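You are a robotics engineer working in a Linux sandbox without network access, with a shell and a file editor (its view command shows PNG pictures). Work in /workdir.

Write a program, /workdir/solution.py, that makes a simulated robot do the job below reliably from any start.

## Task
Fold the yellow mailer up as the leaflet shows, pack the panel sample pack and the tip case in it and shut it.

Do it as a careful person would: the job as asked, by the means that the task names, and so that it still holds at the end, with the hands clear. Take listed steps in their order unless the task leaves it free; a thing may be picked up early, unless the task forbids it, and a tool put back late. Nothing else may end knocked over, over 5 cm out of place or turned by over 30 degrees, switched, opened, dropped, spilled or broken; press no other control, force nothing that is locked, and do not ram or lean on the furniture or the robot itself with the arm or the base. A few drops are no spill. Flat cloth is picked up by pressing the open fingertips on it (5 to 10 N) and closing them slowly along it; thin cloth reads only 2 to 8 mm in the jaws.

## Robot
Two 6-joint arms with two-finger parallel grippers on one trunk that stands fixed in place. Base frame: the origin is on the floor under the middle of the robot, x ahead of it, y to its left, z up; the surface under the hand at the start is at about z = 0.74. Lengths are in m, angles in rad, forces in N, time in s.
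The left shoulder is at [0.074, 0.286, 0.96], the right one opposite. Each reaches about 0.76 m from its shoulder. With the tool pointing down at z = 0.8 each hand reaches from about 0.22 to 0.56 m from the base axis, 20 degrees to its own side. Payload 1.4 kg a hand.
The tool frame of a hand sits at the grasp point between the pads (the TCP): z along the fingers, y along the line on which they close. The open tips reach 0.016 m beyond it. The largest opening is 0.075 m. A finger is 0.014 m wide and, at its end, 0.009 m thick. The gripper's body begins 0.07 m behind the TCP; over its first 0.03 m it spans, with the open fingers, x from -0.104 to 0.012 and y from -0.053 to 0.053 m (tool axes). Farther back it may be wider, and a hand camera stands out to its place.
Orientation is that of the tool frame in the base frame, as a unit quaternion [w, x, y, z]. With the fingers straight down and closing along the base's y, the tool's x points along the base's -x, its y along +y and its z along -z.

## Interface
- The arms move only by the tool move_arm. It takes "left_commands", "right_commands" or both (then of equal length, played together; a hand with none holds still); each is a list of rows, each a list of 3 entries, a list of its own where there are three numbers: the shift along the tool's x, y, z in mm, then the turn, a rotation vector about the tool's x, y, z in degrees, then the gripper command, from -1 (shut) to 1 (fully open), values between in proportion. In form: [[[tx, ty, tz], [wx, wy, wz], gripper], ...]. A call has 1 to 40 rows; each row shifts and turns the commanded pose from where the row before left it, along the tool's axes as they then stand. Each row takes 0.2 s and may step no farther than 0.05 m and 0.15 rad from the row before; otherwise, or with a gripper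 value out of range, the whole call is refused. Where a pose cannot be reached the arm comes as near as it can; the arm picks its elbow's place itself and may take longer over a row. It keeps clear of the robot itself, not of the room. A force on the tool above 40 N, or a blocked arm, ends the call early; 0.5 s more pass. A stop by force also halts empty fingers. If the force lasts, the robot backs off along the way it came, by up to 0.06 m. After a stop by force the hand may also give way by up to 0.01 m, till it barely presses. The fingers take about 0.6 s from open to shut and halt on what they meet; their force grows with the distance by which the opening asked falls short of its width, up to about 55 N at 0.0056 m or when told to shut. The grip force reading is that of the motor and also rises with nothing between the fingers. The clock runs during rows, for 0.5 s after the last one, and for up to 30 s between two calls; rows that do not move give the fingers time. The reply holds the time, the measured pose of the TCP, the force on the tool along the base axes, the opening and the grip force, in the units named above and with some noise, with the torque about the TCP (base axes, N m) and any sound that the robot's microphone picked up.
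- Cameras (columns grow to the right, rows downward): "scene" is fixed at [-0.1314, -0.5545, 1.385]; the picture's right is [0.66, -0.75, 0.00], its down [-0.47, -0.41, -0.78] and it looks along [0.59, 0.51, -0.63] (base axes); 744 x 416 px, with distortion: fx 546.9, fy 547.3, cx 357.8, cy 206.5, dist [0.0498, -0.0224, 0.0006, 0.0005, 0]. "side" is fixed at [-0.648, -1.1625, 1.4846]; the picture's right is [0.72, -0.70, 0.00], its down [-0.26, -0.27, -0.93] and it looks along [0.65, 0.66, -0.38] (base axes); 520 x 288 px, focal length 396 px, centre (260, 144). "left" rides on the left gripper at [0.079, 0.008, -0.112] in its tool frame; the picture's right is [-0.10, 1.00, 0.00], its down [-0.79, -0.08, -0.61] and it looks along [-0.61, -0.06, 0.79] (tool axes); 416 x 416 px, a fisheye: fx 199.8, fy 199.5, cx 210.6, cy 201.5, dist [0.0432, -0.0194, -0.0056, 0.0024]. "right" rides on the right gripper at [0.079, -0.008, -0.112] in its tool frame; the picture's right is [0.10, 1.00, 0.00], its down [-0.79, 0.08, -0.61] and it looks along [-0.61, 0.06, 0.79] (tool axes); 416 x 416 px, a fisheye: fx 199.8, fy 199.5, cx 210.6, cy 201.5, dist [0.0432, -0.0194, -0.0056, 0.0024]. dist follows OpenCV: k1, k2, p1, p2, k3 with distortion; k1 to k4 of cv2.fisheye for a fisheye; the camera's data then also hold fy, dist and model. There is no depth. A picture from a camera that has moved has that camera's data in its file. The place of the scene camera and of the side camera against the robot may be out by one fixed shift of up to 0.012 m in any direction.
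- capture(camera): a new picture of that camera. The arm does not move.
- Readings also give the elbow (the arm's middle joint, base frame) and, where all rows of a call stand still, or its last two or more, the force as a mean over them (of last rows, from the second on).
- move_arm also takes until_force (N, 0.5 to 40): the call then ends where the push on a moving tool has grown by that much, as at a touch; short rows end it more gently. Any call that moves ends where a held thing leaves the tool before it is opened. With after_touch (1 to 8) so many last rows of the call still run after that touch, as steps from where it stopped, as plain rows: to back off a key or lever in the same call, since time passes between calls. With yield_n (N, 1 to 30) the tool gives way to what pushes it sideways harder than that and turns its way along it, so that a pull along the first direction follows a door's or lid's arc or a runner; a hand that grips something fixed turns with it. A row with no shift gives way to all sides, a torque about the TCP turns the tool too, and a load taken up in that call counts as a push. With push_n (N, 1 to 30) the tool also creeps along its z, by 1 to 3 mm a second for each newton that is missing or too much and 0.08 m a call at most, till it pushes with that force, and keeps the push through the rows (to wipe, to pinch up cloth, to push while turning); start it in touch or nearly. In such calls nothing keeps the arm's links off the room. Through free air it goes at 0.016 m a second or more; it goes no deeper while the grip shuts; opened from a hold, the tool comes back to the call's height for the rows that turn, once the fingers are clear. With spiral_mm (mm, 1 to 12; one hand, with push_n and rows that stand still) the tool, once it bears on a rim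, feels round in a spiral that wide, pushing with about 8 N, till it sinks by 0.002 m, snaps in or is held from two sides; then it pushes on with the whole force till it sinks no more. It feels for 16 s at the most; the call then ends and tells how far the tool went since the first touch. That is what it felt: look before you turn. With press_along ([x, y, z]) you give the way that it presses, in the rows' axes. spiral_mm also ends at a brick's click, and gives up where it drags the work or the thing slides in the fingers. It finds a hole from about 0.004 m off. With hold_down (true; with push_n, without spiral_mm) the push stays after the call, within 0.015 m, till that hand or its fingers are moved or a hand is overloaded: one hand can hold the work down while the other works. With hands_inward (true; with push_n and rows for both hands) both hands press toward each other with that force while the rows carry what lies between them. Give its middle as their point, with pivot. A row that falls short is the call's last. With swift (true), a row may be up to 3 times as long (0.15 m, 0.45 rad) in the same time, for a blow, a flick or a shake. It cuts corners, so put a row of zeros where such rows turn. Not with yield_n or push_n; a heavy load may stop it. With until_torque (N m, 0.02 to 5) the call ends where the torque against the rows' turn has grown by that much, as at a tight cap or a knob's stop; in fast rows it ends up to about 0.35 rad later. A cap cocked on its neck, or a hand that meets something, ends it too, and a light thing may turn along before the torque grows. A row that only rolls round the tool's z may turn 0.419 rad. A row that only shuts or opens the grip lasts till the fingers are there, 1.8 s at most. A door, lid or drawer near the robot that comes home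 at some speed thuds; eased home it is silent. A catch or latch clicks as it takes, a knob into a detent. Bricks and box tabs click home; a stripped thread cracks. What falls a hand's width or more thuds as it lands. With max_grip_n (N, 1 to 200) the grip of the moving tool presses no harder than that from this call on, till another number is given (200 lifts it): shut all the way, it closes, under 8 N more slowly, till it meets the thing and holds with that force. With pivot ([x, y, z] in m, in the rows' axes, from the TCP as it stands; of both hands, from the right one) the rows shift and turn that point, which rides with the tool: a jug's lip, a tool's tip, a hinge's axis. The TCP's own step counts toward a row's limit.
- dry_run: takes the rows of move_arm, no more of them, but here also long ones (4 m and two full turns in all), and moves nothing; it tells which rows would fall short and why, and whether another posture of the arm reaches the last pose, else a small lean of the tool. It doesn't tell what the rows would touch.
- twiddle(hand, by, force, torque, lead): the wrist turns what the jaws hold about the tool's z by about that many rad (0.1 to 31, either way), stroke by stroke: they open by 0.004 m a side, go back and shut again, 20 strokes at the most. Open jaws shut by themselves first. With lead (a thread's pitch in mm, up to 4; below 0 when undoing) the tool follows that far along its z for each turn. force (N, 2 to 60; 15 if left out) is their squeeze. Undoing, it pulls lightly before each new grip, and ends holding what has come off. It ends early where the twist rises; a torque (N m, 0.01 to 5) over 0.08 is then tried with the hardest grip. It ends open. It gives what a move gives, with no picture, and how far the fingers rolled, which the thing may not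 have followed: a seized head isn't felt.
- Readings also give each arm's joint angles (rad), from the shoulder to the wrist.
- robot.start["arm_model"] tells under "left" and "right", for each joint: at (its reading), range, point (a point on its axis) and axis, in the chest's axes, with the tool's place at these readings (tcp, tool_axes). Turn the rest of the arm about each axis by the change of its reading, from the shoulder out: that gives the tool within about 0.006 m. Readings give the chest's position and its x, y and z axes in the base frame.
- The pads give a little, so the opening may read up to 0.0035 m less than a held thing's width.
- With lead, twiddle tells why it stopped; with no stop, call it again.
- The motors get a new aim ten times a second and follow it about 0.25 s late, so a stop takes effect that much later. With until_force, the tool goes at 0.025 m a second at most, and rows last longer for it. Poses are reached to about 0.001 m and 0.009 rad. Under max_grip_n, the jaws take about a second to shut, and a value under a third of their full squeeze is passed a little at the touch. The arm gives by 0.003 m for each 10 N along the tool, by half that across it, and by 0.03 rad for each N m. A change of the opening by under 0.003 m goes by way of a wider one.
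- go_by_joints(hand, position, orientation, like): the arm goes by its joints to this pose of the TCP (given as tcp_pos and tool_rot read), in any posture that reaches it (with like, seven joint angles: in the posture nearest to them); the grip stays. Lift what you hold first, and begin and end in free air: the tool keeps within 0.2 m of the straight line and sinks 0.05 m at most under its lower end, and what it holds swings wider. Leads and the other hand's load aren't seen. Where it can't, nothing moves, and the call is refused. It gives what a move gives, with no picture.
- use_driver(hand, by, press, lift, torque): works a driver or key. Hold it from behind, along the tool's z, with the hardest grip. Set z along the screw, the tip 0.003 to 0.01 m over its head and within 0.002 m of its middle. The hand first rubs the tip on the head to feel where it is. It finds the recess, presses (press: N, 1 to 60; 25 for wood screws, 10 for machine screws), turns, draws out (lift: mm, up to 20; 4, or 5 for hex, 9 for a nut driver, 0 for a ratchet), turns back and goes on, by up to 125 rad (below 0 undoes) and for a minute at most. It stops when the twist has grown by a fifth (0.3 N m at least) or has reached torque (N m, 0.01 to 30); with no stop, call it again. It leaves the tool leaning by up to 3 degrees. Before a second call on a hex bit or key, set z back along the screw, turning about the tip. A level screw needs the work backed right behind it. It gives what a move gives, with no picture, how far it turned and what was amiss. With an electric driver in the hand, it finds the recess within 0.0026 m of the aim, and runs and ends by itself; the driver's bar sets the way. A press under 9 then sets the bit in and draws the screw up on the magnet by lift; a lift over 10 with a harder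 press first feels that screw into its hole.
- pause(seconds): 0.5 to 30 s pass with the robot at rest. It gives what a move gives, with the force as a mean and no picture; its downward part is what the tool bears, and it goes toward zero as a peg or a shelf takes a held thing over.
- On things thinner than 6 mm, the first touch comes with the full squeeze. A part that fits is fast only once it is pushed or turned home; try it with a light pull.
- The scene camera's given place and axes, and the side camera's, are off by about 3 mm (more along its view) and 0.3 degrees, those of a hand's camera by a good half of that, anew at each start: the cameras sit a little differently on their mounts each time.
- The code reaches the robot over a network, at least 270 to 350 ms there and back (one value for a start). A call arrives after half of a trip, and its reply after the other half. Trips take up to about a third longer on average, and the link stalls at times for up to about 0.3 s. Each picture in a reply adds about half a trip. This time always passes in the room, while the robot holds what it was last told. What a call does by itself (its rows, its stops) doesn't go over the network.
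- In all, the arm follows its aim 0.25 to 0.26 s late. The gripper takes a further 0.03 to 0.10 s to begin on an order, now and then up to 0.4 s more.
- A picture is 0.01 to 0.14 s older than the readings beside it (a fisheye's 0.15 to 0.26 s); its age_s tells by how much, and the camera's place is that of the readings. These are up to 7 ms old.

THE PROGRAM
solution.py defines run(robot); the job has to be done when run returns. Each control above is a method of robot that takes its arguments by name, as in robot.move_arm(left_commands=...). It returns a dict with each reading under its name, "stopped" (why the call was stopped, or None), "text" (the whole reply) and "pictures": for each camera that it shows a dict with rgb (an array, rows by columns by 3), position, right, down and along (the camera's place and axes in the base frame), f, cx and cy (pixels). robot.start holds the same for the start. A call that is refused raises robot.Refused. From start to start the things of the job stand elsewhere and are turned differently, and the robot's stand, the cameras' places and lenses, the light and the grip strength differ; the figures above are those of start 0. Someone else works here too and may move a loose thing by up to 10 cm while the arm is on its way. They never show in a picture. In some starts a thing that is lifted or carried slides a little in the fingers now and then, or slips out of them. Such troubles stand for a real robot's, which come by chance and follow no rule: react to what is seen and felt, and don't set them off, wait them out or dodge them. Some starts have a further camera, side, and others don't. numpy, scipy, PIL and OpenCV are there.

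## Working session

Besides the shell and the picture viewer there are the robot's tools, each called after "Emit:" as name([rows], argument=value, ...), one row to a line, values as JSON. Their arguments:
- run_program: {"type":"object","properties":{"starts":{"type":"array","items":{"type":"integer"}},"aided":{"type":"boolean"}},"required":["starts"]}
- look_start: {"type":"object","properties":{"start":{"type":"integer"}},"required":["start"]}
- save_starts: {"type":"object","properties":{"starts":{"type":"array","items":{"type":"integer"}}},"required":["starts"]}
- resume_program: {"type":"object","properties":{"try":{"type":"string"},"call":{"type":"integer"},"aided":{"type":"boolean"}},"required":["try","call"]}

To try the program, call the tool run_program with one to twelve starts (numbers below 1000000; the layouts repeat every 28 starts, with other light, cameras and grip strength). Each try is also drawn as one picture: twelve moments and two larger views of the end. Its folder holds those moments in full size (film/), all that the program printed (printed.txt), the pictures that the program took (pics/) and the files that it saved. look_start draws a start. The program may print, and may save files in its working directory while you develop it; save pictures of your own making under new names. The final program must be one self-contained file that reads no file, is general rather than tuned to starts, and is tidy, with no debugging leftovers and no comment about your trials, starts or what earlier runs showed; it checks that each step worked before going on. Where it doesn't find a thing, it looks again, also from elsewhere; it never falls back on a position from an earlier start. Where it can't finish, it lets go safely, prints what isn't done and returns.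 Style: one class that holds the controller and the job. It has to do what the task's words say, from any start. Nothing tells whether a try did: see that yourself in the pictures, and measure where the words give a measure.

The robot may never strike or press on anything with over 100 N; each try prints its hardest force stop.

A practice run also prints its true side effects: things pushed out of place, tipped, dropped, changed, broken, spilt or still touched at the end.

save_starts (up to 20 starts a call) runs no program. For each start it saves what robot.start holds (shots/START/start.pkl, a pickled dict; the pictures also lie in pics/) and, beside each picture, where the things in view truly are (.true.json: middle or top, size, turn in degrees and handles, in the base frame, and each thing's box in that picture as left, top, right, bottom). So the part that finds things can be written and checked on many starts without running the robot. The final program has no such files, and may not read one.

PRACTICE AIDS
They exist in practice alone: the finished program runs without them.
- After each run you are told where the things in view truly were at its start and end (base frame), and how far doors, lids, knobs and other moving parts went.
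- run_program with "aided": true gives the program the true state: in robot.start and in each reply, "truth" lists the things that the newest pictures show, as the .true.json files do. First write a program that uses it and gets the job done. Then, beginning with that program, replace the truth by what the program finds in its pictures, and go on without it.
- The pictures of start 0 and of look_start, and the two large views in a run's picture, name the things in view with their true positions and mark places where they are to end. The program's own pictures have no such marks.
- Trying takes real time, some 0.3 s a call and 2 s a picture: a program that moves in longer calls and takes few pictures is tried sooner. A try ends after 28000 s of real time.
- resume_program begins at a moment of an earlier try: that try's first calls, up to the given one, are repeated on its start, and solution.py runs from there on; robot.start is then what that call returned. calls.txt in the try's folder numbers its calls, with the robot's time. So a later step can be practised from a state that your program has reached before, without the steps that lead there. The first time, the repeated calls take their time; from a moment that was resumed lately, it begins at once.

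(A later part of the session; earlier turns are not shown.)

```bash
cd /workdir && cat src/e_plan.py src/z_tail.py hx.py
```

```text
    # ------------------------------------------------------------------ the table and what is on it

    def bare_table(self, shot):
        """Pixels of the even surface that surrounds the flat blank."""
        shade = np.log(cv2.GaussianBlur(shot["rgb"], (0, 0), 1.0) + 8)
        ring = (self.edge_point + 20 * self.edge_normal)[self.edge_cut]
        seeds = self.project(shot, apply(inverse(self.camera(shot)) @ self.box(), ring[self.panel_at(ring) < 0]))
        seeds = seeds[~self.lookup(shot["hidden"] | shot["card"], seeds)]
        if len(seeds) < 30:
            return np.zeros(shot["card"].shape, bool)
        self.table_colour.setdefault(shot["side"], np.median(self.lookup(shot["rgb"], seeds), 0))
        shade -= np.median(self.lookup(shade, seeds), 0)
        bright = shade.mean(2)
        slope = np.hypot(cv2.Sobel(bright, -1, 1, 0), cv2.Sobel(bright, -1, 0, 1)) / 8
        even = (np.abs(bright) < .4) & (np.abs(shade - bright[..., None]).max(2) < .05) & (slope < .022) & ~shot["hidden"]
        labels = ndimage.label(ndimage.binary_opening(even, np.ones((3, 3))))[0]
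        votes = np.bincount(self.lookup(labels * (np.abs(bright) < .15), seeds), minlength=labels.max() + 1)
        votes[0] = 0
        return ndimage.binary_dilation(votes[labels] > .12 * votes.max(), iterations=2)

    def map_table(self, shots):
        """Find the table's extent, the walls around it and the clutter on it."""
        cells = lattice(*(np.arange(size) for size in MAP_SIZE), 0)[:, :, 0].swapaxes(0, 1) * MAP_STEP
        cells += (*MAP_CORNER, self.state[BOX][2])
        bare, looks = np.zeros((2, *cells.shape[:2]))
        for shot in shots:
            camera = self.camera(shot)
            steep = camera[2, 3] - cells[..., 2] > .42 * np.linalg.norm(cells - camera[:3, 3], axis=-1)
            pixels = self.project(shot, apply(inverse(camera), cells))
            bare += self.lookup(self.bare_table(shot), pixels) & steep
            looks += ~self.lookup(shot["hidden"], pixels) & steep
        free = bare > .3 * looks
        own = ndimage.binary_dilation(self.panel_at(apply(inverse(self.box()), cells)) >= 0, iterations=3)
        own |= self.item_room(cells) < 22
        labels = ndimage.label(ndimage.binary_opening(free | own, iterations=2))[0]
        free &= labels == np.bincount(labels[own]).argmax()
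        hull = cv2.convexHull(cv2.findNonZero(ndimage.binary_opening(free, iterations=2).astype("u1")))
        table = cv2.fillConvexPoly(np.zeros(free.shape, "u1"), hull, 1) > 0
        corners = cv2.approxPolyDP(hull, 3, True)[:, 0] * MAP_STEP + MAP_CORNER
        self.walls = []
        for a, b in zip(corners, np.roll(corners, -1, 0)):
            normal = np.array([b[1] - a[1], a[0] - b[0]]) / np.linalg.norm(b - a)
            normal *= np.sign(normal @ (a - corners.mean(0)))
            if np.linalg.norm(b - a) > 150 and all(normal @ (a - arm["points"][0, :2]) > 60 for arm in self.arms.values()):
                self.walls.append((normal, normal @ a))
        signed = lambda mask: (ndimage.distance_transform_edt(mask) - ndimage.distance_transform_edt(~mask)) * MAP_STEP
        blocked = ndimage.binary_erosion(table, iterations=3) & ~free & ~own
        self.support, self.clutter = signed(table), signed(~ndimage.binary_opening(blocked, np.ones((2, 2))))

    def mapped(self, layer, points):
        return self.lookup(layer, (points[..., :2] - MAP_CORNER) / MAP_STEP)

    def room(self, points):
        """Free space round points: to the walls, and to clutter, which is taken to be the higher the larger it is."""
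        gap = self.mapped(self.clutter, points)
        gap = np.maximum(gap, points[..., 2] - self.state[BOX][2] - 50 + 2 * np.minimum(gap, 0))
        for normal, offset in self.walls:
            gap = np.minimum(gap, offset - points[..., :2] @ normal)
        return gap

    def item_room(self, points, skip=None):
        gap = np.full(points.shape[:-1], 300.0)
        for name, pose in self.items.items():
            if name != skip:
                beyond = np.abs(apply(inverse(pose), points)) - np.array(ITEMS[name]) * (.5, .5, 1)
                gap = np.minimum(gap, np.linalg.norm(np.maximum(beyond, 0), axis=-1) + np.minimum(beyond[..., :2].max(-1), 0))
        return gap

    def ease(self, side, poses):
        """How far (about mm) each pose is from the arm's limits, the robot's own body and the room."""
        angles, elbow, wrist = self.linkage(side, poses)
        joints, (low, high) = self.postures(side, poses), self.arms[side]["range"].T
        limits = np.degrees(np.minimum(np.minimum(joints - low, high - joints).min(-1) - .05, (angles[..., 2] - .3) / 2))
        parts = self.hand_parts(side, 50)
        points = np.vstack([parts[1][4:], parts[3][4:]] + [(part + part[np.arange(8) ^ 4]) / 2 for part in parts[4:]] + parts[4:])
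        points = apply(poses, np.unique(points, axis=0))
        body = np.maximum(points[..., 0] - 175, points[..., 2] - 857).min(-1)
        body = np.minimum(body, np.linalg.norm(points[..., :2] - self.arms[side]["points"][0, :2], axis=-1).min(-1) - 70)
        table = points[..., 2].min(-1) - self.state[BOX][2] - 8
        room = np.minimum(self.room(points).min(-1) - 12, np.minimum(self.room(wrist), self.room(elbow)) - 70)
        return np.minimum.reduce([2 * limits, body, 3 * table, room])

    def footprint(self):
        frames = self.panel_frames(self.state)
        return np.vstack([self.folded(frames, self.edge_owner[::4], self.edge_point[::4]),
                          self.folded(frames, self.face_owner[::5], self.face_point[::5])])

    def fitness(self, step, side, places):
        """How much room a step has with the box at each of the places (x, y, z, yaw), and what that costs."""
        boxes = planar(*places.T)
        keys = [(side * hand, tool((side * x, y, z), 90 + side * (facing - 90), (side * lean[0], lean[1])))
                for hand, (x, y, z), facing, lean in STEPS[step]]
        points = [self.footprint()] + [apply(pose, (0, 0, TIP)) for _, pose in keys]
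        points = apply(boxes, np.vstack(points + [lattice((-214, 214), (110, 165), 20).reshape(-1, 3)] * (step == "book")))
        floor = apply(boxes, lattice((-75, 75), (-40, 85 if step == "book" else 45), 0).reshape(-1, 3))
        room = np.minimum.reduce([self.ease(hand, boxes @ pose) for hand, pose in keys]
                                 + [self.room(points).min(1) - 6, self.mapped(self.support, floor).min(1) + 8])
        return room, 3 * np.maximum(22 - room, 0) + 25 * np.maximum(6 - room, 0) + 4 * np.maximum(20 - self.item_room(points).min(1), 0)

    def route(self, side, hold, judge):
        """The cheapest way to slide the box, held by one hand, to a place that `judge` likes: cost, room there, places."""
        start = self.state[BOX]
        axes = [np.arange(start[0] % 15 + 210, 520, 15), np.arange(start[1] % 20 - 440, 160, 20), start[3] % 10 + np.arange(-270, 90, 10)]
        places = lattice(axes[0], axes[1], start[2], axes[2])[:, :, 0]
        node = np.unravel_index(np.linalg.norm(np.concatenate([places[..., :2] - start[:2], wrap(places[..., 3:] - start[3])], -1), axis=-1).argmin(), places.shape[:3])
        boxes = planar(*np.moveaxis(places, -1, 0))
        ease = self.ease(side, boxes @ hold)
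        open_ = ease >= min(2, ease[node])
        points = apply(boxes[open_], self.footprint())
        toll = np.full(ease.shape, np.inf)
        toll[open_] = (2 + np.maximum(8 - ease[open_], 0) + 1.5 * np.maximum(14 - self.room(points).min(1), 0)
                       + .3 * np.maximum(12 - self.item_room(points).min(1), 0) + .1 * np.maximum(120 - points[..., 0].min(1), 0))
        away = np.abs(places[..., 3] + 90)
        room, end = np.full(ease.shape, -100.0), 3000 + 10 * away
        room[open_ & (away < 66)], end[open_ & (away < 66)] = judge(places[open_ & (away < 66)])
        total = end = np.where(open_, end, np.inf)
        for _ in range(50):
            total = np.minimum(end, ndimage.minimum_filter(total + toll, 3, mode=("nearest", "nearest", "wrap")))
        way, cost = [], total[node]
        while total[node] < end[node] and len(way) < 50:
            around = (node + lattice(*[(0, -1, 1)] * 3).reshape(-1, 3)) % ease.shape
            around = around[np.abs(around - node)[:, :2].max(1) < 2]
            node = tuple(around[(total + toll)[tuple(around.T)].argmin()])
            way.append(places[node])
        return cost, room[node], way

    # ------------------------------------------------------------------ finding things

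    def item_colours(self, shot, name):
        """Pixels in the colour of an item's case, and how much each pixel looks like its white label (-1 to 1)."""
        red, green, blue = (shot["rgb"] / self.table_colour[shot["side"]]).transpose(2, 0, 1)
        reddish = (red > 1.4 * green + .05) & (green - blue < .3 * (red - blue))
        case = reddish if name == "tip case" else (np.maximum(red, green) < .75) & ~reddish
        return case & ~shot["hidden"], np.clip((blue - 1.15) / .35, -1, 1) * ~shot["hidden"]

    def find_item(self, shot, name, near=None):
        """Pose of an item that lies on the table (near a pose, if given) and a score of up to 1; or None."""
        case, white = self.item_colours(shot, name)
        fine = [cv2.resize(image.astype("f4"), None, fx=4, fy=4) for image in (2 * case - 1, white)]
        camera, table, size = self.camera(shot), self.state[BOX][2], np.array(ITEMS[name])
        along = np.linspace(-.8, .8, 7)
        rim = np.vstack([lattice(along, (-1, 1), 0).reshape(-1, 3), lattice((-1, 1), along[::2], 0).reshape(-1, 3)])
        outward, border = np.trunc(rim), (rim * (.425, .35, 0) + UP) * size

        def score(places):
            poses = inverse(camera) @ planar(*places.T)
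            sample = lambda image, points: self.lookup(image, 4 * self.project(shot, apply(poses, points)) + 1.5)
            crisp = sum(sample(fine[1], border - gap * outward) - sample(fine[1], border + gap * outward) for gap in (1.5, 3.5))
            flanks = (rim + UP) * size / 2
            facing = (apply(poses, flanks) * (apply(poses, flanks + outward) - apply(poses, flanks))).sum(-1) < 0
            coloured = (sample(fine[0], flanks) * facing).sum(1) / np.maximum(facing.sum(1), 1)
            return .8 * crisp.mean(1) / 4 + .2 * coloured

        cells = lattice(np.arange(150, 900, 7), np.arange(-600, 600, 7), table).reshape(-1, 3)
        cells = cells[(self.mapped(self.support, cells) > -20) & (camera[2, 3] - table > .35 * np.linalg.norm(cells - camera[:3, 3], axis=1))]
        if near is not None:
            cells = cells[np.linalg.norm(cells - near[:3, 3], axis=1) < 150]
        likely = ndimage.binary_dilation(case, iterations=30) & (cv2.blur(white, (3, 3)) > 0)
        cells = cells[self.lookup(likely, self.project(shot, apply(inverse(camera), cells + UP * size[2])))]
        if len(cells) == 0:
            return None
        places = (np.c_[cells, 0 * cells[:, 0]][:, None] + lattice(0, 0, 0, np.arange(0, 180, 12)).reshape(-1, 4)).reshape(-1, 4)
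        place, best = self.refine(score, places, np.array([7.0, 7, 0, 12]))
        return (planar(*place), best) if best > .5 else None

    def survey(self):
        """Look over the table from high up, find the blank, and map what is around it."""
        shots = []
        for side in HAND:
            self.park(-side)
            for x, y, facing in ((310, 70, 130), (335, 10, 205), (380, -60, 165))[::-side]:
                self.travel(side, tool((x, y - 250 * (side > 0), 985), facing, 5 * polar(facing)), opening=75)
                shots.append(self.snap(side))
        self.state[BOX] = 400, -50, TABLE_GUESS, 0
        found = [self.search(shot, 340, 180) for shot in shots]
        order = np.argsort([-score for _, score in found])
        if found[order[0]][1] < .3:
            raise Unfinished("the mailer is not in sight")
        self.state = found[order[0]][0]
        for index in order:
            self.fit(shots[index], self.search(shots[index], 75, 10)[0])
        self.map_table(shots)
        return shots

    def note_items(self, shots):
        for name in ITEMS:
            found = [sight for sight in (self.find_item(shot, name) for shot in shots) if sight]
            if found:
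                self.items[name] = max(found, key=lambda sight: sight[1])[0]

    def calibrate(self):
        """Look at the blank from many sides and heights, to learn how each arm truly stands."""
        shots = []
        for side in (1, -1):
            self.park(-side)
            shoulder = self.arms[side]["points"][0]
            for swing, lean, height, aside in ((0, (0, 0), 160, 0), (-80, (0, 0), 110, 0), (80, (0, 0), 110, 0), (70, (0, 25), 80, 40),
                                               (0, (25, 0), 80, 40), (-70, (0, -25), 80, -40), (-90, (35, 0), 70, 0)):
                middle = apply(self.box(), (0, 40, height))
                heading = np.degrees(np.arctan2(*(shoulder - middle)[1::-1]))
                shifts = lattice(np.arange(-100, 201, 20), np.arange(-100, 101, 20), 0).reshape(-1, 3)
                poses = planar(*middle, heading) @ planar(*shifts.T, 0) @ tool((0, aside, 0), swing, lean)
                eases = self.ease(side, poses)
                best = np.argmax(4 * np.minimum(eases, 25) - np.linalg.norm(shifts, axis=1))
                if eases[best] > 10:
                    self.travel(side, poses[best])
                    shots.append(self.snap(side))
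                    self.fit(shots[-1], self.search(shots[-1], 25, 0)[0])
            self.rise(side, 200)
        return shots

    def setup(self):
        pass


def run(robot):
    MailerJob(robot).run()
"dev harness"
import sys,pickle,glob,copy,types,os
sys.path.insert(0,'/workdir')
from job import *
np.set_printoptions(suppress=True,precision=1,linewidth=200)
NAME={'front wall':'front','back wall':'back','lid':'lid','tuck flap':'tuck'}
for s_,e_ in (('left','-'),('right','+')):
    for a_,b_ in {'front ear':'front ear','back ear':'back ear','outer wall':'outer','wall top':'top','inner wall':'inner','lid wing':'wing'}.items(): NAME[s_+' '+a_]=b_+e_
SH=lambda n:n.replace('front ear','fe').replace('back ear','be').replace('front','F').replace('back','B').replace('outer','o').replace('inner','i').replace('top','t').replace('wing','w')
class Spy:
    def __init__(s,robot,n0=0):
        s.robot=robot; s.start=robot.start; s.Refused=robot.Refused; s.n=n0; s.ang={}; s.things={}; s.fresh=set(); s.see(robot.start)
    def see(s,r):
        if 'truth' not in r: return
        s.fresh=set()
        for t in r['truth']:
            s.things[t['name']]=t
            if 'now' in t and t['name'][14:] in NAME: s.ang[NAME[t['name'][14:]]]=t['now']; s.fresh.add(NAME[t['name'][14:]])
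    def __getattr__(s,k):
        f=getattr(s.robot,k)
        def g(**kw):
            r=f(**kw); s.n+=1; s.see(r)
            if k!='dry_run':
                if r.get('stopped') and 'until_force' not in kw: print('  STOP#%d'%s.n,r['stopped'][:110])
                for a,b in r.items():
                    if 'out of reach' in a: print('  SHORT#%d'%s.n,a[:5],str(b)[-110:])
                for m in re.findall(r'[^\n]*(?:click|thud|crack|sound)[^\n]*',r.get('text','')): print('  #%d'%s.n,m[:90])
            return r
        return g
class Dev(MailerJob):
    def __init__(s,robot,run=None,mark=None):
        s.shots=[]; s.marks={}
        if run is None: super().__init__(Spy(robot)); return
        s.marks=pickle.load(open(glob.glob(f'/workdir/runs/{run}*/marks.pkl')[0],'rb')); m=copy.deepcopy(s.marks[mark])
        s.lead={1:np.zeros(3),-1:np.zeros(3)}; s.__dict__.update(m['d']); s.robot=Spy(robot,m['n']); s.robot.ang={**m['ang'],**s.robot.ang}; s.robot.things={**m['things'],**s.robot.things}
        if 't' in robot.start: s.reading=robot.start
        s.build_card_model()
    def core(s): return {k:v for k,v in s.__dict__.items() if k not in ('robot','shots','marks','panel_map')}
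    def mark(s,name):
        d=s.core(); d['reading']={k:v for k,v in s.reading.items() if k!='pictures'}
        s.marks[name]=copy.deepcopy(dict(d=d,n=s.robot.n,ang=s.robot.ang,things=s.robot.things)); print(f'== {name} call {s.robot.n} t {s.reading["t"]:.0f}'); s.save()
    def save(s): pickle.dump(s.marks,open('marks.pkl','wb')); pickle.dump(s.shots,open('shots.pkl','wb'))
    def make_shot(s,side,p):
        s.shots.append(dict(side=side,p=p,reading={k:v for k,v in s.reading.items() if k not in('pictures','truth')},state=s.state.copy(),cov=s.cov.copy(),ang=dict(s.robot.ang),fresh=set(s.robot.fresh),things=dict(s.robot.things),n=s.robot.n,arms=s.arms,mounts=copy.deepcopy(s.mounts)))
        return super().make_shot(side,p)
    def truebox(s):
        t=s.robot.things['yellow mailer']; return np.array([t['centre'][0]*1000,t['centre'][1]*1000,740,t['yaw']])
    def cheat(s,shift=2.,ang=1.5):
        "predict from the truth"
        b=s.truebox()
        for i,sp in ((0,shift),(1,shift),(3,1.)): s.loosen(BOX.start+i,sp,b[i])
        for n,a in s.robot.ang.items(): s.expect(n,a,ang if abs(a)>1 else .3)
    def tell(s,tag='',side=None,across=0):
        o=f'{tag} #{s.robot.n}'
        if side:
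            z=(inverse(s.box())@s.true_pose(side))[:3,2]
            o+=f" tip{s.where(side,across).round(0).astype(int)} ln{np.degrees(np.arctan2(-z[:2],-z[2])).round().astype(int)} F{(s.box()[:3,:3].T@np.array(s.reading[HAND[side]+'_ft_force'])).round().astype(int)}"
        if 'yellow mailer' in s.robot.things:
            b=s.truebox(); d=b-s.state[BOX]-getattr(s,"gauge",0); d[3]=wrap(d[3]); d[:2]=s.box()[:2,:2].T@d[:2]; tl=s.robot.things['yellow mailer']['tilt']
            if np.abs(d[[0,1,3]]).max()>2.5 or tl: o+=f' dB{d[[0,1,3]].round().astype(int)} tilt{tl}'
            o+=' '+' '.join(f'{SH(k)}={v:.0f}' for k,v in s.robot.ang.items() if abs(v)>=1.5 and abs(v-getattr(s,'told',{}).get(k,0))>=1)
            s.told=dict(s.robot.ang)
        print(o)
    def calib(s):
        b=s.truebox()
        for i,sp in enumerate((10,10,5,3)): s.loosen(BOX.start+i,sp,b[i])
        for side in (1,-1):
            s.park(-side); sh=s.arms[side]['points'][0]; c=apply(s.box(),(0,40,0)); h=np.degrees(np.arctan2(*(sh-c)[1::-1])); dist=np.linalg.norm((sh-c)[:2])
            for df,ln,z,off in ((0,(0,0),160,0),(-80,(0,0),110,0),(80,(0,0),110,0),(-70,(0,-25),70,-40),(70,(0,25),70,40),(-90,(35,0),60,0),(0,(25,0),80,40)):
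                R=planar(0,0,0,h)[:2,:2]; p=c[:2]+R@(max(0,dist-420),off)
                s.travel(side,tool((*p,740+z),h+df,R@ln),opening=75); s.look(side)
            s.park(side)
        s.gauge=b-s.state[BOX]; print('gauge',s.gauge)
    def peek(s,tag='',side=None,across=0):
        s.robot.capture(camera='scene'); s.tell(tag,side,across)
    def note(s,tag='',side=None,across=0,*more):
        if side: tag+=' w%.0f g%.0f'%(s.width(side),s.reading[HAND[side]+'_grasp_force'])
        if getattr(s,'quiet',0): return s.tell(tag,side,across)
        s.peek(tag,side,across)
    def est(s):
        print('   est-true',' '.join(f'{SH(k)}:{s.angle(k):.0f}/{v:.0f}' for k,v in s.robot.ang.items() if abs(v-s.angle(k))>2.5))
    def look(s,side):
        if getattr(s,'oracle',0): s.snap(side); s.truth(); return 1
        return super().look(side)
    def watch(s,side,angles=(),shift=3,yaw=2.5):
        if getattr(s,'oracle',0): return super().watch(side,angles,shift,yaw)
        f=super().watch(side,angles,shift,yaw); b=s.truebox(); d=b-s.state[BOX]-getattr(s,'gauge',0); d[3]=wrap(d[3])
        bad={k:(round(s.angle(k)),round(v)) for k,v in s.robot.ang.items() if k in s.robot.fresh and abs(v-s.angle(k))>10}
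        if (np.hypot(*d[:2])>8 or abs(d[3])>4) and not s.robot.things['yellow mailer']['tilt']:
            print('  RESCUE box',d.round(),'found%.2f'%f); b=b-getattr(s,'gauge',0)
            for i,sp in ((0,3),(1,3),(3,1.5)): s.loosen(BOX.start+i,sp,b[i])
            bad[0]=0
        if bad:
            print('  RESCUE',{SH(k):v for k,v in bad.items() if k})
            for k in bad:
                if k: s.expect(k,s.robot.ang[k],3)
            f=s.look(side)
        return f
    def truth(s):
        "set the estimate from the truth"
        s.robot.capture(camera='scene'); b=s.truebox()-getattr(s,'gauge',0)
        for i,sp in ((0,.7),(1,.7),(3,.5)): s.loosen(BOX.start+i,sp,b[i])
        for n,a in s.robot.ang.items(): s.expect(n,a,1)
```

```bash
cd /workdir && cat src/f_fold.py
```

```text
    # ------------------------------------------------------------------ elements of folding

    def park(self, side):
        self.travel(side, tool((250, 140, 1010), 140) if side < 0 else tool((270, -360, 1000), 180))

    def look(self, side):
        return self.fit(self.snap(side))

    def watch(self, side, angles=(), shift=3, yaw=2.5):
        """Look again after a touch that has left creases at about these angles: name -> (angle, spread)."""
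        for name, (angle, spread) in dict(angles).items():
            self.expect(name, angle, spread)
        self.box_may_have_moved(shift, yaw)
        return self.look(side)

    def rise(self, side, height, **options):
        """Straight up, till the fingertips are that high over the table."""
        self.rebase(side)
        pose = self.true_pose(side)
        pose[2, 3] += max(0.0, height - self.where(side)[2])
        self.move(side, pose, step=20, **options)

    def hold(self, side, place, facing, lean, force=12, opening=0, over=70):
        """Press the card onto the table at a place of the box, and keep pressing."""
        self.travel(side, self.at((*place, over), facing, lean), opening=opening)
        self.look(side)
        near = self.at((*place, CARD + 5 + np.hypot(*lean) / 7), facing, lean)
        self.move(side, near, step=15)
        self.settle(side, near)
        down = (-near[2, :3]).tolist()
        self.stay(side, 6, push_n=4, press_along=down)
        self.stay(side, 5, push_n=force, hold_down=True, press_along=down)

    def stay(self, side, rows, **options):
        return self.play({side: [(self.command[side], self.opening[side])] * rows}, **options)

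    def hook(self, crease, way, reach, z, facing, lean, opening):
        """Pose that puts the pad of the outer finger `reach` outward of a point of a crease."""
        outer = np.sign(polar(facing - 90) @ way)
        return self.at((*(np.array(crease) + reach * np.array(way)), z), facing, lean, outer * opening / 2)

    def downward(self, side):
        return (-self.true_pose(side)[2, :3]).tolist()

    def width(self, side):
        return self.reading[HAND[side] + "_gripper_width"] * 1000

    def touch_down(self, side, force):
        """From just above the card, come down on it softly and then press."""
        self.stay(side, 7, push_n=4, press_along=self.downward(side))
        self.stay(side, 4, push_n=force, press_along=self.downward(side))

    def lever_front(self, side, x, facing, most):
        """Pin the floor with one finger, catch the front wall's edge with the other and roll the hand."""
        reach = 58.4 * polar(self.angle("front"))
        opening = reach[0] + (1 if reach[1] < 4 else 5)
        outer = np.sign(polar(facing - 90)[1] * -1)
        pose = lambda gap, z: self.hook((x, -54), (0, -1), reach[0] + gap, z, facing, (0, -2), opening)
        self.travel(side, pose(4, 50 + reach[1]), opening=opening)
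        self.box_may_have_moved(2, 1)
        self.look(side)
        near = pose(opening - reach[0] + .6, 8)
        self.move(side, near)
        self.settle(side, near)
        self.touch_down(side, 24 if reach[1] < 4 else 16)
        self.note("down", side, outer * opening / 2)
        self.play({side: [(self.command[side], 0)] * 7}, push_n=24, max_grip_n=6)
        self.note("shut", side, outer * opening / 2)
        held = self.width(side)
        pivot = frame(place=(0, -outer * (held / 2 + 9), TIP))
        rolled = 0
        for grip in (12, 12, 12)[:most // 15]:
            start = self.command[side]
            rows = [(start @ pivot @ frame(turn((np.radians(-3 * outer * k), 0, 0))) @ inverse(pivot), 0) for k in range(1, 6)]
            self.play({side: rows}, push_n=22, max_grip_n=grip, press_along=self.downward(side))
            self.note("roll", side, outer * held / 2)
            if self.width(side) < held - 12:
                break
            rolled += 15
        start, width = self.command[side], self.width(side)
        lift = inverse(self.true_pose(side))[:3, 2]
        self.play({side: [(start @ frame(place=lift * 6 * k), min(75, width + 4 * k)) for k in range(0, 6)]}, max_grip_n=200)
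        self.rise(side, 75)
        self.expect("front", .55 * (self.angle("front") + rolled) - 2, 8)
        self.box_may_have_moved(3, 1.5)
        self.look(side)
        self.note("released")

    def note(self, *what):
        pass

    def grip_front(self, side, x=50, lean=0, z=24):
        """Take the front wall between the pads from above; it comes upright as they close."""
        start, facing = min(self.angle("front"), 85), 90 - 90 * side

        def astride(angle, slack):
            out, up = 58.4 * polar(angle)
            height, opening = z - 58.4 + max(up, 40), out + CARD + slack
            tip = (side * (x + (height - z) * np.tan(np.radians(lean))), -54 - out / 2, height)
            return self.at(tip, facing, (side * lean, 0)), min(opening, 75)

        down, opening = astride(start, 22)
        self.travel(side, frame(place=(0, 0, 30)) @ down @ frame(place=(0, 0, -50)), opening=opening)
        self.box_may_have_moved(2, 1)
        self.look(side)
        self.move(side, down)
        self.settle(side, down, 2)
        self.note("astride", side)
        self.move(side, astride(start, 10), *[astride(angle, 0) for angle in np.linspace(start, 88, 8)], astride(90, 7), astride(90, 7))
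        self.settle(side, astride(90, 7)[0], 2)
        self.play({side: [(self.command[side], 0)] * 3}, max_grip_n=200)
        self.stay(side, 7, push_n=3, press_along=self.downward(side))
        self.expect("front", 90, 4)
        self.box_may_have_moved(3, 2)
        self.look(side)
        self.note("gripped", side)

    def release_front(self, side):
        """Open the hand so that the front wall springs back clear of the fingers, and lift it off."""
        self.rebase(side)
        pose, out = self.true_pose(side), -self.box()[:3, 1]
        self.move(side, (pose, 12), (frame(place=out * 6) @ pose, 40), (frame(place=out * 22) @ pose, 72), step=6)
        self.rebase(side)
        self.move(side, frame(place=UP * 30) @ self.true_pose(side) @ frame(place=(0, 0, -45)), step=15)

    def carry(self, side, place):
        """Slide the box, which the hand holds by its front wall, to a place (x, y, yaw)."""
        self.rebase(side)
        hold, start = inverse(self.box()) @ self.true_pose(side), self.state[BOX].copy()
        change = np.array([place[0] - start[0], place[1] - start[1], 0, wrap(place[2] - start[3])])
        lifted = start + (0, 0, 5, 0)
        count = int(abs(change[3]) / 15) + 1
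        goals = [planar(*lifted + change * k / count) @ hold for k in range(count + 1)] + [planar(*start + change) @ hold]
        self.move(side, *goals, step=12)
        self.placed(side, hold)

    def placed(self, side, hold):
        """Take the box's place from the hand that holds it, and check it in a picture."""
        box = self.true_pose(side) @ inverse(hold)
        for offset, value, spread in ((0, box[0, 3], 4), (1, box[1, 3], 4), (3, np.degrees(np.arctan2(box[1, 0], box[0, 0])), 2.5)):
            self.loosen(BOX.start + offset, spread, value)
        self.look(side)

    def posed(self, angles):
        """The panels' frames with some creases at other angles."""
        state = self.state.copy()
        for name, angle in angles.items():
            state[FOLD + INDEX[name]] = angle
        return self.panel_frames(state)

    def touching(self, name, angles, flat, facing, lean, gap=0.0, opening=0):
        """Pose of a hand whose fingers touch a panel's outer face, with their tip over a point of the flat blank."""
        panel = self.posed(angles)[INDEX[name]]
        pose = tool(apply(panel, (*flat, 0)), facing, lean)
        points = apply(inverse(panel) @ pose, self.finger_points(opening))
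        family = [INDEX[other] for other in PANELS if self.hangs_on(other, name)]
        pose[:3, 3] -= panel[:3, 2] * (gap + points[np.isin(self.panel_at(points), family), 2].max())
        return self.box() @ pose

    def follow(self, side, goals, tolerance=3.0, most=25, holder=None, **options):
        """Against a load, lead the soft arm through goals that ride with the box. Gives what is missing at the end."""
        goals = [goal if isinstance(goal, tuple) else (goal, self.opening[side]) for goal in goals]
        goals = [(inverse(self.box()) @ pose, opening) for pose, opening in goals]
        hold = inverse(self.true_pose(holder)) @ self.box() if holder else None
        for pose, opening in goals:
            for _ in range(3):
                if self.move(side, (frame(place=self.lead[side]) @ self.box() @ pose, opening), step=6, **options):
                    self.lead[side] = np.zeros(3)
                if holder:
                    self.set_box(self.true_pose(holder) @ hold)
                missing = apply(self.box() @ pose, (0, 0, TIP)) - apply(self.true_pose(side), (0, 0, TIP))
                lead = self.lead[side] + missing * (1, 1, .6)
                self.lead[side] = lead * min(1, most / np.linalg.norm(lead))
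                if np.linalg.norm(missing) < tolerance:
                    break
        return np.linalg.norm(missing)

    def set_box(self, pose):
        self.state[BOX] += (*(pose[:2, 3] - self.state[BOX][:2]), 0,
                            wrap(np.degrees(np.arctan2(pose[1, 0], pose[0, 0])) - self.state[BOX][3]))

    def hangs_on(self, name, ancestor):
        return name is not None and (name == ancestor or self.hangs_on(PANELS[name][0], ancestor))

    @staticmethod
    def finger_points(opening):
        up, wide, thick = np.meshgrid(np.linspace(0, 1, 43), np.linspace(0, 1, 7), (-1, 1))
        low, high = -7 - 78 * up, 7 + 5 * up
        return np.stack([low + (high - low) * wide, thick * (opening / 2 + 9 + 14 * up), TIP - 84 * up], -1).reshape(-1, 3)

    def let_go(self, side, opening=45, height=90):
        self.play({side: [(self.command[side], opening)] * 3})
        self.rise(side, height)

    def crease_back(self, side, most=152):
        """One hand pins the back wall while the other, which holds the front wall, shuts the blank like a book."""
        facing = 90 + 90 * side
        aside = self.at((-side * 150, 100, 130), facing, (-side * 30, 0))
        self.travel(-side, aside, opening=0)
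        self.hold(-side, (-side * 60, 95), facing, (-side * 38, 8), 18)
        self.note("H", -side)
        self.rebase(side)
        hold = inverse(self.box()) @ self.true_pose(side)

        def swung(angle, lean):
            out, up = (108 - np.interp(angle, (20, 60), (0, 5))) * polar(angle)
            return self.box() @ frame(turn((-np.radians(lean), 0, 0)), (0, 54 - out, up)) @ frame(place=(0, 54, 0)) @ hold

        def swing(start, end, **options):
            self.move(side, *[swung(*goal) for goal in np.linspace(start, end, int(abs(end[0] - start[0]) / 8) + 2)[1:]], step=8, **options)
            self.note("swing%d %s" % (end[0], apply(inverse(self.box()) @ self.true_pose(side) @ inverse(hold), (0, -54, 0)).round()), side)

        def pressing(angle, radius, lean, opening):
            out, up = radius * polar(angle) + 4 * polar(angle - 90)
            return self.at((x, 57 - out, up), 90 - 90 * side, (0, lean), side * (opening / 2 + 4)), opening

        x = apply(hold, (0, 0, TIP))[0]
        swing((0, 0), (106, 12))
        press = lambda: dict(push_n=10, press_along=self.downward(side))
        self.stay(side, 4, hold_down=True, **press())
        self.rebase(-side)
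        self.move(-side, frame(place=self.box()[:3, 1] * 8) @ self.true_pose(-side) @ frame(place=(0, 0, -20)), aside)
        self.park(-side)
        self.note("Hoff", side)
        swing((106, 12), (128, 12), **press())
        swing((128, 12), (144, 12))
        self.move(side, pressing(138, 104, 10, 14), pressing(145, 94, 6, 45), pressing(155, 92, 2, 72), pressing(172, 92, -3, 75), step=6)
        self.note("low", side, side * 41)
        self.stay(side, 8, push_n=10, press_along=self.downward(side))
        self.note("flat", side, side * 41)
        self.move(side, pressing(165, 92, -3, 75), pressing(150, 92, 2, 70), pressing(135, 94, 8, 45), pressing(128, 104, 10, 12), step=6)
        self.note("raised", side, side * 10)
        self.play({side: [(self.command[side], 0)] * 4})
        self.note("regrip", side)
        hold = tool((x, -54, 5), 90 - 90 * side)
        swing((128, 10), (112, 10))
        self.stay(side, 5, **press())
        swing((112, 10), (85, -5), **press())
        swing((85, -5), (55, -20), **press())
        self.rebase(side)
        swing((55, -20), (30, -10))
        swing((30, -10), (5, 0))
        self.expect("back", 85, 8)
        self.placed(side, hold)

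    def grip_upright_front(self, side, x=38, lean=27, wall=84, z=24):
        """Take the creased front wall from above, holding it a little short of upright."""
        def astride(angle):
            return self.at((side * x, -54 - z / np.tan(np.radians(angle)), z), 90 - 90 * side, (side * lean, angle - 90))

        start = np.clip(self.angle("front"), 70, 90)
        self.travel(side, astride(start) @ frame(place=(0, 0, -75)), opening=36)
        self.watch(side, shift=1, yaw=1)
        self.move(side, astride(start), astride(wall))
        self.settle(side, astride(wall), 1.5)
        self.play({side: [(self.command[side], 0)] * 4}, max_grip_n=200)
        self.watch(side, {"front": (wall, 3)})
        self.note("gripped", side)

    def unhand(self, side, opening=36, back=70):
        """Open the jaws and draw the hand back along its fingers."""
        self.play({side: [(self.command[side], opening)] * 3})
        self.rebase(side)
        self.move(side, self.true_pose(side) @ frame(place=(0, 0, -back)), step=15)

    def push_ear(self, side, wall, angles, facing, leans, dwell):
        """With shut fingertips, push an ear round through the angles and come away again."""
        ear, start = wall + " ear" + END[side], self.angle(wall)

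        def against(angle, gap=0):
            if wall == "back":
                leaning, height = np.interp(angle, (0, 25, 60, 100), (start, 84, 84, start + 2)), np.interp(angle, (45, 90), (28, 18))
            else:
                leaning, height = start, 20
            flat = (side * 123, (54 + height) * (1 if wall == "back" else -1))
            return self.touching(ear, {ear: angle, wall: start if gap > 6 else leaning}, flat, 90 + side * (facing - 90),
                                 (side * 43, np.interp(angle, *leans)), gap)

        def beside(angle):
            return frame(place=self.box()[:3, 0] * side * 40) @ against(angle, 10)

        self.travel(side, raised(beside(self.angle(ear)), 70), opening=0)
        self.watch(side, shift=1, yaw=1)
        first = self.angle(ear)
        self.move(side, beside(first), against(first, 8))
        self.move(side, *[against(angle) for angle in np.arange(angles, first + 5, -15)[::-1]], step=6)
        self.note(ear, side)
        self.wait(dwell)
        rest = .58 * angles - 2
        self.move(side, *[against(angle, 3) for angle in np.arange(angles - 20, rest, -20)], against(rest, 7), step=8)
        self.move(side, frame(place=self.box()[:3, 0] * side * 25) @ against(rest, 7))
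        self.rise(side, 110)
        self.watch(side, {ear: (rest, 10), wall: (start, 5)})
        self.note("done", side)

    def fold_ears(self, side):
        self.push_ear(side, "back", 75, -90, ((45, 75), (-15, -22)), .5)
        self.push_ear(side, "back", 158, 0, ((45, 100), (-20, -20)), 4)
        self.push_ear(side, "front", 158, 0, ((45, 110, 150), (-12, 0, 14)), 4)

    def grip_back_ear(self, side):
        """Take a back ear between the pads, bring the back wall upright by it and press the box down."""
        def astride(angle):
            ear = self.posed({"back": angle, "back ear" + END[side]: 90})[INDEX["back ear" + END[side]]]
            return self.at(apply(ear, (side * 117, 84, CARD / 2)), -90, (0, 47 - angle))

        self.travel(side, raised(astride(self.angle("back")) @ frame(place=(0, 0, -50)), 30), opening=32)
        self.watch(side, shift=1, yaw=1)
        start = self.angle("back")
        self.move(side, astride(start) @ frame(place=(0, 0, -50)), astride(start))
        self.settle(side, astride(start), 1.5)
        self.play({side: [(self.command[side], 0)] * 4}, max_grip_n=200)
        self.note("ear held", side)
        self.move(side, *[astride(angle) for angle in np.linspace(start, 91, 4)], step=6)
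        self.press_down(side)
        self.note("upright", side)

    def press_down(self, side, force=12):
        self.touch_down(side, force)
        self.stay(side, 2, push_n=force, hold_down=True, press_along=self.downward(side))

    def roll_side(self, side):
        """Raise a side flap, bend it over the ears and pinch it till its tabs are in the floor's slots."""
        def jaws(x, z, lean, opening, finger=-1):
            """The end of the inner (-1) or outer (1) finger's pad at that place."""
            return self.at((side * x, -8, z + 3), -90, (side * lean, -33), -finger * side * opening / 2), opening

        def under(angle, deep, gap=0.0):
            """The shut fingers' inner flank under the flap's edge."""
            x, z = (88.2, 0) + 122.8 * polar(angle) - deep * polar(50) + (9 + deep / 6 + gap) * polar(-40)
            return jaws(x, z, 40, 0)

        self.travel(side, raised(under(20, 30, 25)[0], 80), opening=0)
        self.watch(side)
        self.rebase(-side)
        hold, edge = self.true_pose(-side), self.box() @ frame(place=(-side * 88.2, 0, 0))
        self.move(-side, edge @ frame(turn((0, np.radians(-side * 12), 0))) @ inverse(edge) @ hold)
        self.move(side, under(20, 30, 25), under(20, 30))
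        self.move(-side, hold)
        self.press_down(-side)
        self.move(side, under(30, 26), under(40, 22), under(48, 22), step=6)
        self.move(side, under(56, 34), jaws(128, 64, 38, 10), step=6)
        self.move(side, jaws(112, 74, 35, 40), jaws(92, 82, 32, 60), step=6)
        self.move(side, jaws(76, 79, 35, 58), jaws(64, 73, 35, 48), jaws(90, 50, 35, 34, 1), step=4)
        self.move(side, jaws(89, 44, 20, 42, 1), step=4)
        self.note("D", side, -side * self.width(side) / 2)
        self.move(side, jaws(89, 36, 6, 38, 1), step=4)
        self.move(side, jaws(89, 22, 0, 34, 1), jaws(89, 14, 0, 32, 1), step=3)
        self.note("F", side, -side * self.width(side) / 2)
        self.jaws = jaws

    def seat_side(self, side):
        """Press a rolled side wall down till its tabs click into the slots."""
        over = lambda z: self.at((side * 83.5, -8, z), -90, (0, -33))
        self.rise(side, 80)
        self.move(side, (over(80), 0), over(70))
        self.settle(side, over(70))
        self.touch_down(side, 18)
        self.rise(side, 80)
        self.expect("top" + END[side], 90, 1)
        self.expect("inner" + END[side], 90, 1)

    def grip_wall(self, side, y=-8, lean=33):
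        astride = lambda z: self.at((side * 85, y, z), -90, (0, -lean))
        self.travel(side, astride(85), opening=36)
        self.watch(side, shift=1, yaw=1)
        self.move(side, astride(85), astride(35))
        self.settle(side, astride(35))
        self.play({side: [(self.command[side], 0)] * 4}, max_grip_n=200)

    def at_lid(self, side, out, up, inward, lean):
        """Pose of a hand that comes from the side, with its jaws across the lid's plane."""
        lid = self.panel_frames(self.state)[INDEX["lid"]] @ frame(turn((-np.pi / 2, 0, 0)), (0, 113.1, CARD / 2))
        return self.box() @ lid @ tool((side * out, -inward, up), 90 - 90 * side, (side * lean, 0))

    def fold_wing(self, side, lean=55, dwell=1):
        """Push a wing round with one finger of the open hand, then pinch it against the lid."""
        def front_pad(out, inward, opening=48):
            return self.at_lid(side, out, 44, inward - opening / 2, lean), opening

        self.travel(side, front_pad(150, -25)[0] @ frame(place=(0, 0, -30)), opening=48)
        self.watch(side, shift=1, yaw=1)
        self.move(side, front_pad(150, -25), front_pad(112, -22))
        self.move(side, front_pad(112, 26), step=6)
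        self.note("wing35", side)
        self.move(side, front_pad(98, 36), front_pad(77, 35), step=6)
        self.note("wing90", side)
        self.move(side, front_pad(64, 28), front_pad(54, 21), step=6)
        self.note("wing140", side)
        self.move(side, front_pad(54, 10, 14), front_pad(54, 5, 4), step=3)
        self.wait(dwell)
        self.note("pinched", side)
        self.move(side, front_pad(54, 12, 20), step=3)
        self.rebase(side)
        self.move(side, front_pad(57, 24, 42), front_pad(65, 34, 52), front_pad(85, 38, 56), front_pad(130, 38, 56), step=6)
        self.watch(side, {"wing" + END[side]: (92, 8), "lid": (self.angle("lid"), 4)})
        self.note("wing", side)

    def grip_lid(self, side, lean=66):
        """Take the upright lid from the side, over its flat wing."""
        self.travel(side, self.at_lid(side, 165, 80, 0, lean), opening=36)
        self.watch(side, shift=1, yaw=1)
        self.move(side, self.at_lid(side, 140, 70, 0, lean), self.at_lid(side, 64, 50, 0, lean))
        self.settle(side, self.at_lid(side, 64, 50, 0, lean), 1.5)
        self.play({side: [(self.command[side], 0)] * 4}, max_grip_n=200)

    def fold_tuck(self, side, most=112, dwell=1):
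        def against(angle, reach, gap=0):
            return self.touching("tuck", {"tuck": angle}, (side * 20, reach), -90, (side * 15, -35), gap)

        beside = lambda pose: frame(place=self.box()[:3, 0] * side * 100) @ pose
        self.travel(side, beside(against(0, 238, 10)), opening=0)
        self.watch(side, shift=1, yaw=1)
        self.move(side, beside(against(0, 238, 10)), against(0, 238, 10))
        self.lead[side] = np.zeros(3)
        self.follow(side, [against(35, 245), against(65, 254)], holder=-side)
        self.note("tuck65", side)
        self.follow(side, [against(angle, 256) for angle in np.linspace(90, most, 2)], 4, holder=-side)
        self.wait(dwell)
        self.note("tuck", side)
        rest = .56 * most - 2
        self.move(side, *[against(angle, 256, 3) for angle in np.arange(most - 20, rest, -20)], against(rest - 10, 256, 10), step=8)
        self.move(side, beside(against(rest - 10, 256, 10)))
        self.watch(side, {"tuck": (rest, 8)})
        self.note("tucked", side)

    def shut_lid(self, side):
        """Astride the lid's front edge, one finger swings the lid down while the other keeps the tuck pushed in."""
        def spots(slope, tuck, ahead, behind):
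            back = np.interp(slope, (88, 95), (87.5, 85))
            frames = self.posed({"back": back, "lid": 180 - back - slope, "tuck": tuck})
            return apply(frames[INDEX["tuck"]], (0, 217.6 + ahead, 0)), apply(frames[INDEX["lid"]], (0, 217.6 - behind, 0))

        def jaws(place, pitch, opening):
            tilted = frame(turn((np.radians(pitch), 0, 0)), place)
            return self.box() @ tilted @ tool((0, -opening / 2, 3), 90 - 90 * side, (side * 25, 0)), opening

        def vee(slope, tuck, ahead, behind):
            front, rear = spots(slope, tuck, ahead, behind)
            return jaws(rear, np.degrees(np.arctan2(rear[2] - front[2], rear[1] - front[1])), np.linalg.norm(front - rear))

        start = 180 - self.angle("back") - self.angle("lid")
        over = lambda height: jaws(spots(start, 90, 0, 0)[1] + (0, 5, height), 0, 36)
        self.travel(side, frame(place=self.box()[:3, 0] * side * 110) @ over(40)[0], opening=36)
        self.watch(side, shift=1, yaw=1)
        self.move(side, over(35), over(20))
        self.settle(side, over(20)[0], 1.5)
        self.move(side, over(-5), vee(88, 100, 30, 9), step=4)
        self.note("e88", side)
        self.move(side, vee(75, 106, 30, 13), step=4)
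        self.note("e75", side)
        self.move(side, vee(60, 110, 30, 18), vee(48, 112, 30, 22), step=4)
        self.note("e48", side)
        self.lead[side] = np.zeros(3)
        self.follow(side, [vee(36, 116, 30, 24)], 2, most=12)
        self.note("e36", side)
        self.follow(side, [vee(25, 114, 30, 24)], 3, most=12)
        self.note("e25", side)
        self.move(side, vee(16, 102, 16, 30), step=3)
        self.note("e16", side)
        self.move(side, jaws(spots(12, 90, 0, 30)[1], 2, 48), jaws(spots(10, 90, 0, 30)[1], 2, 62), step=4)
        self.note("opened", side)
        self.move(side, jaws(spots(3, 90, 0, 30)[1], 2, 62), step=4)
        self.note("down", side)
        self.touch_down(side, 8)
        self.note("pressed", side)
        self.rise(side, 75)
        self.note("75", side)
        self.rise(side, 140)
        self.note("free", side)
```

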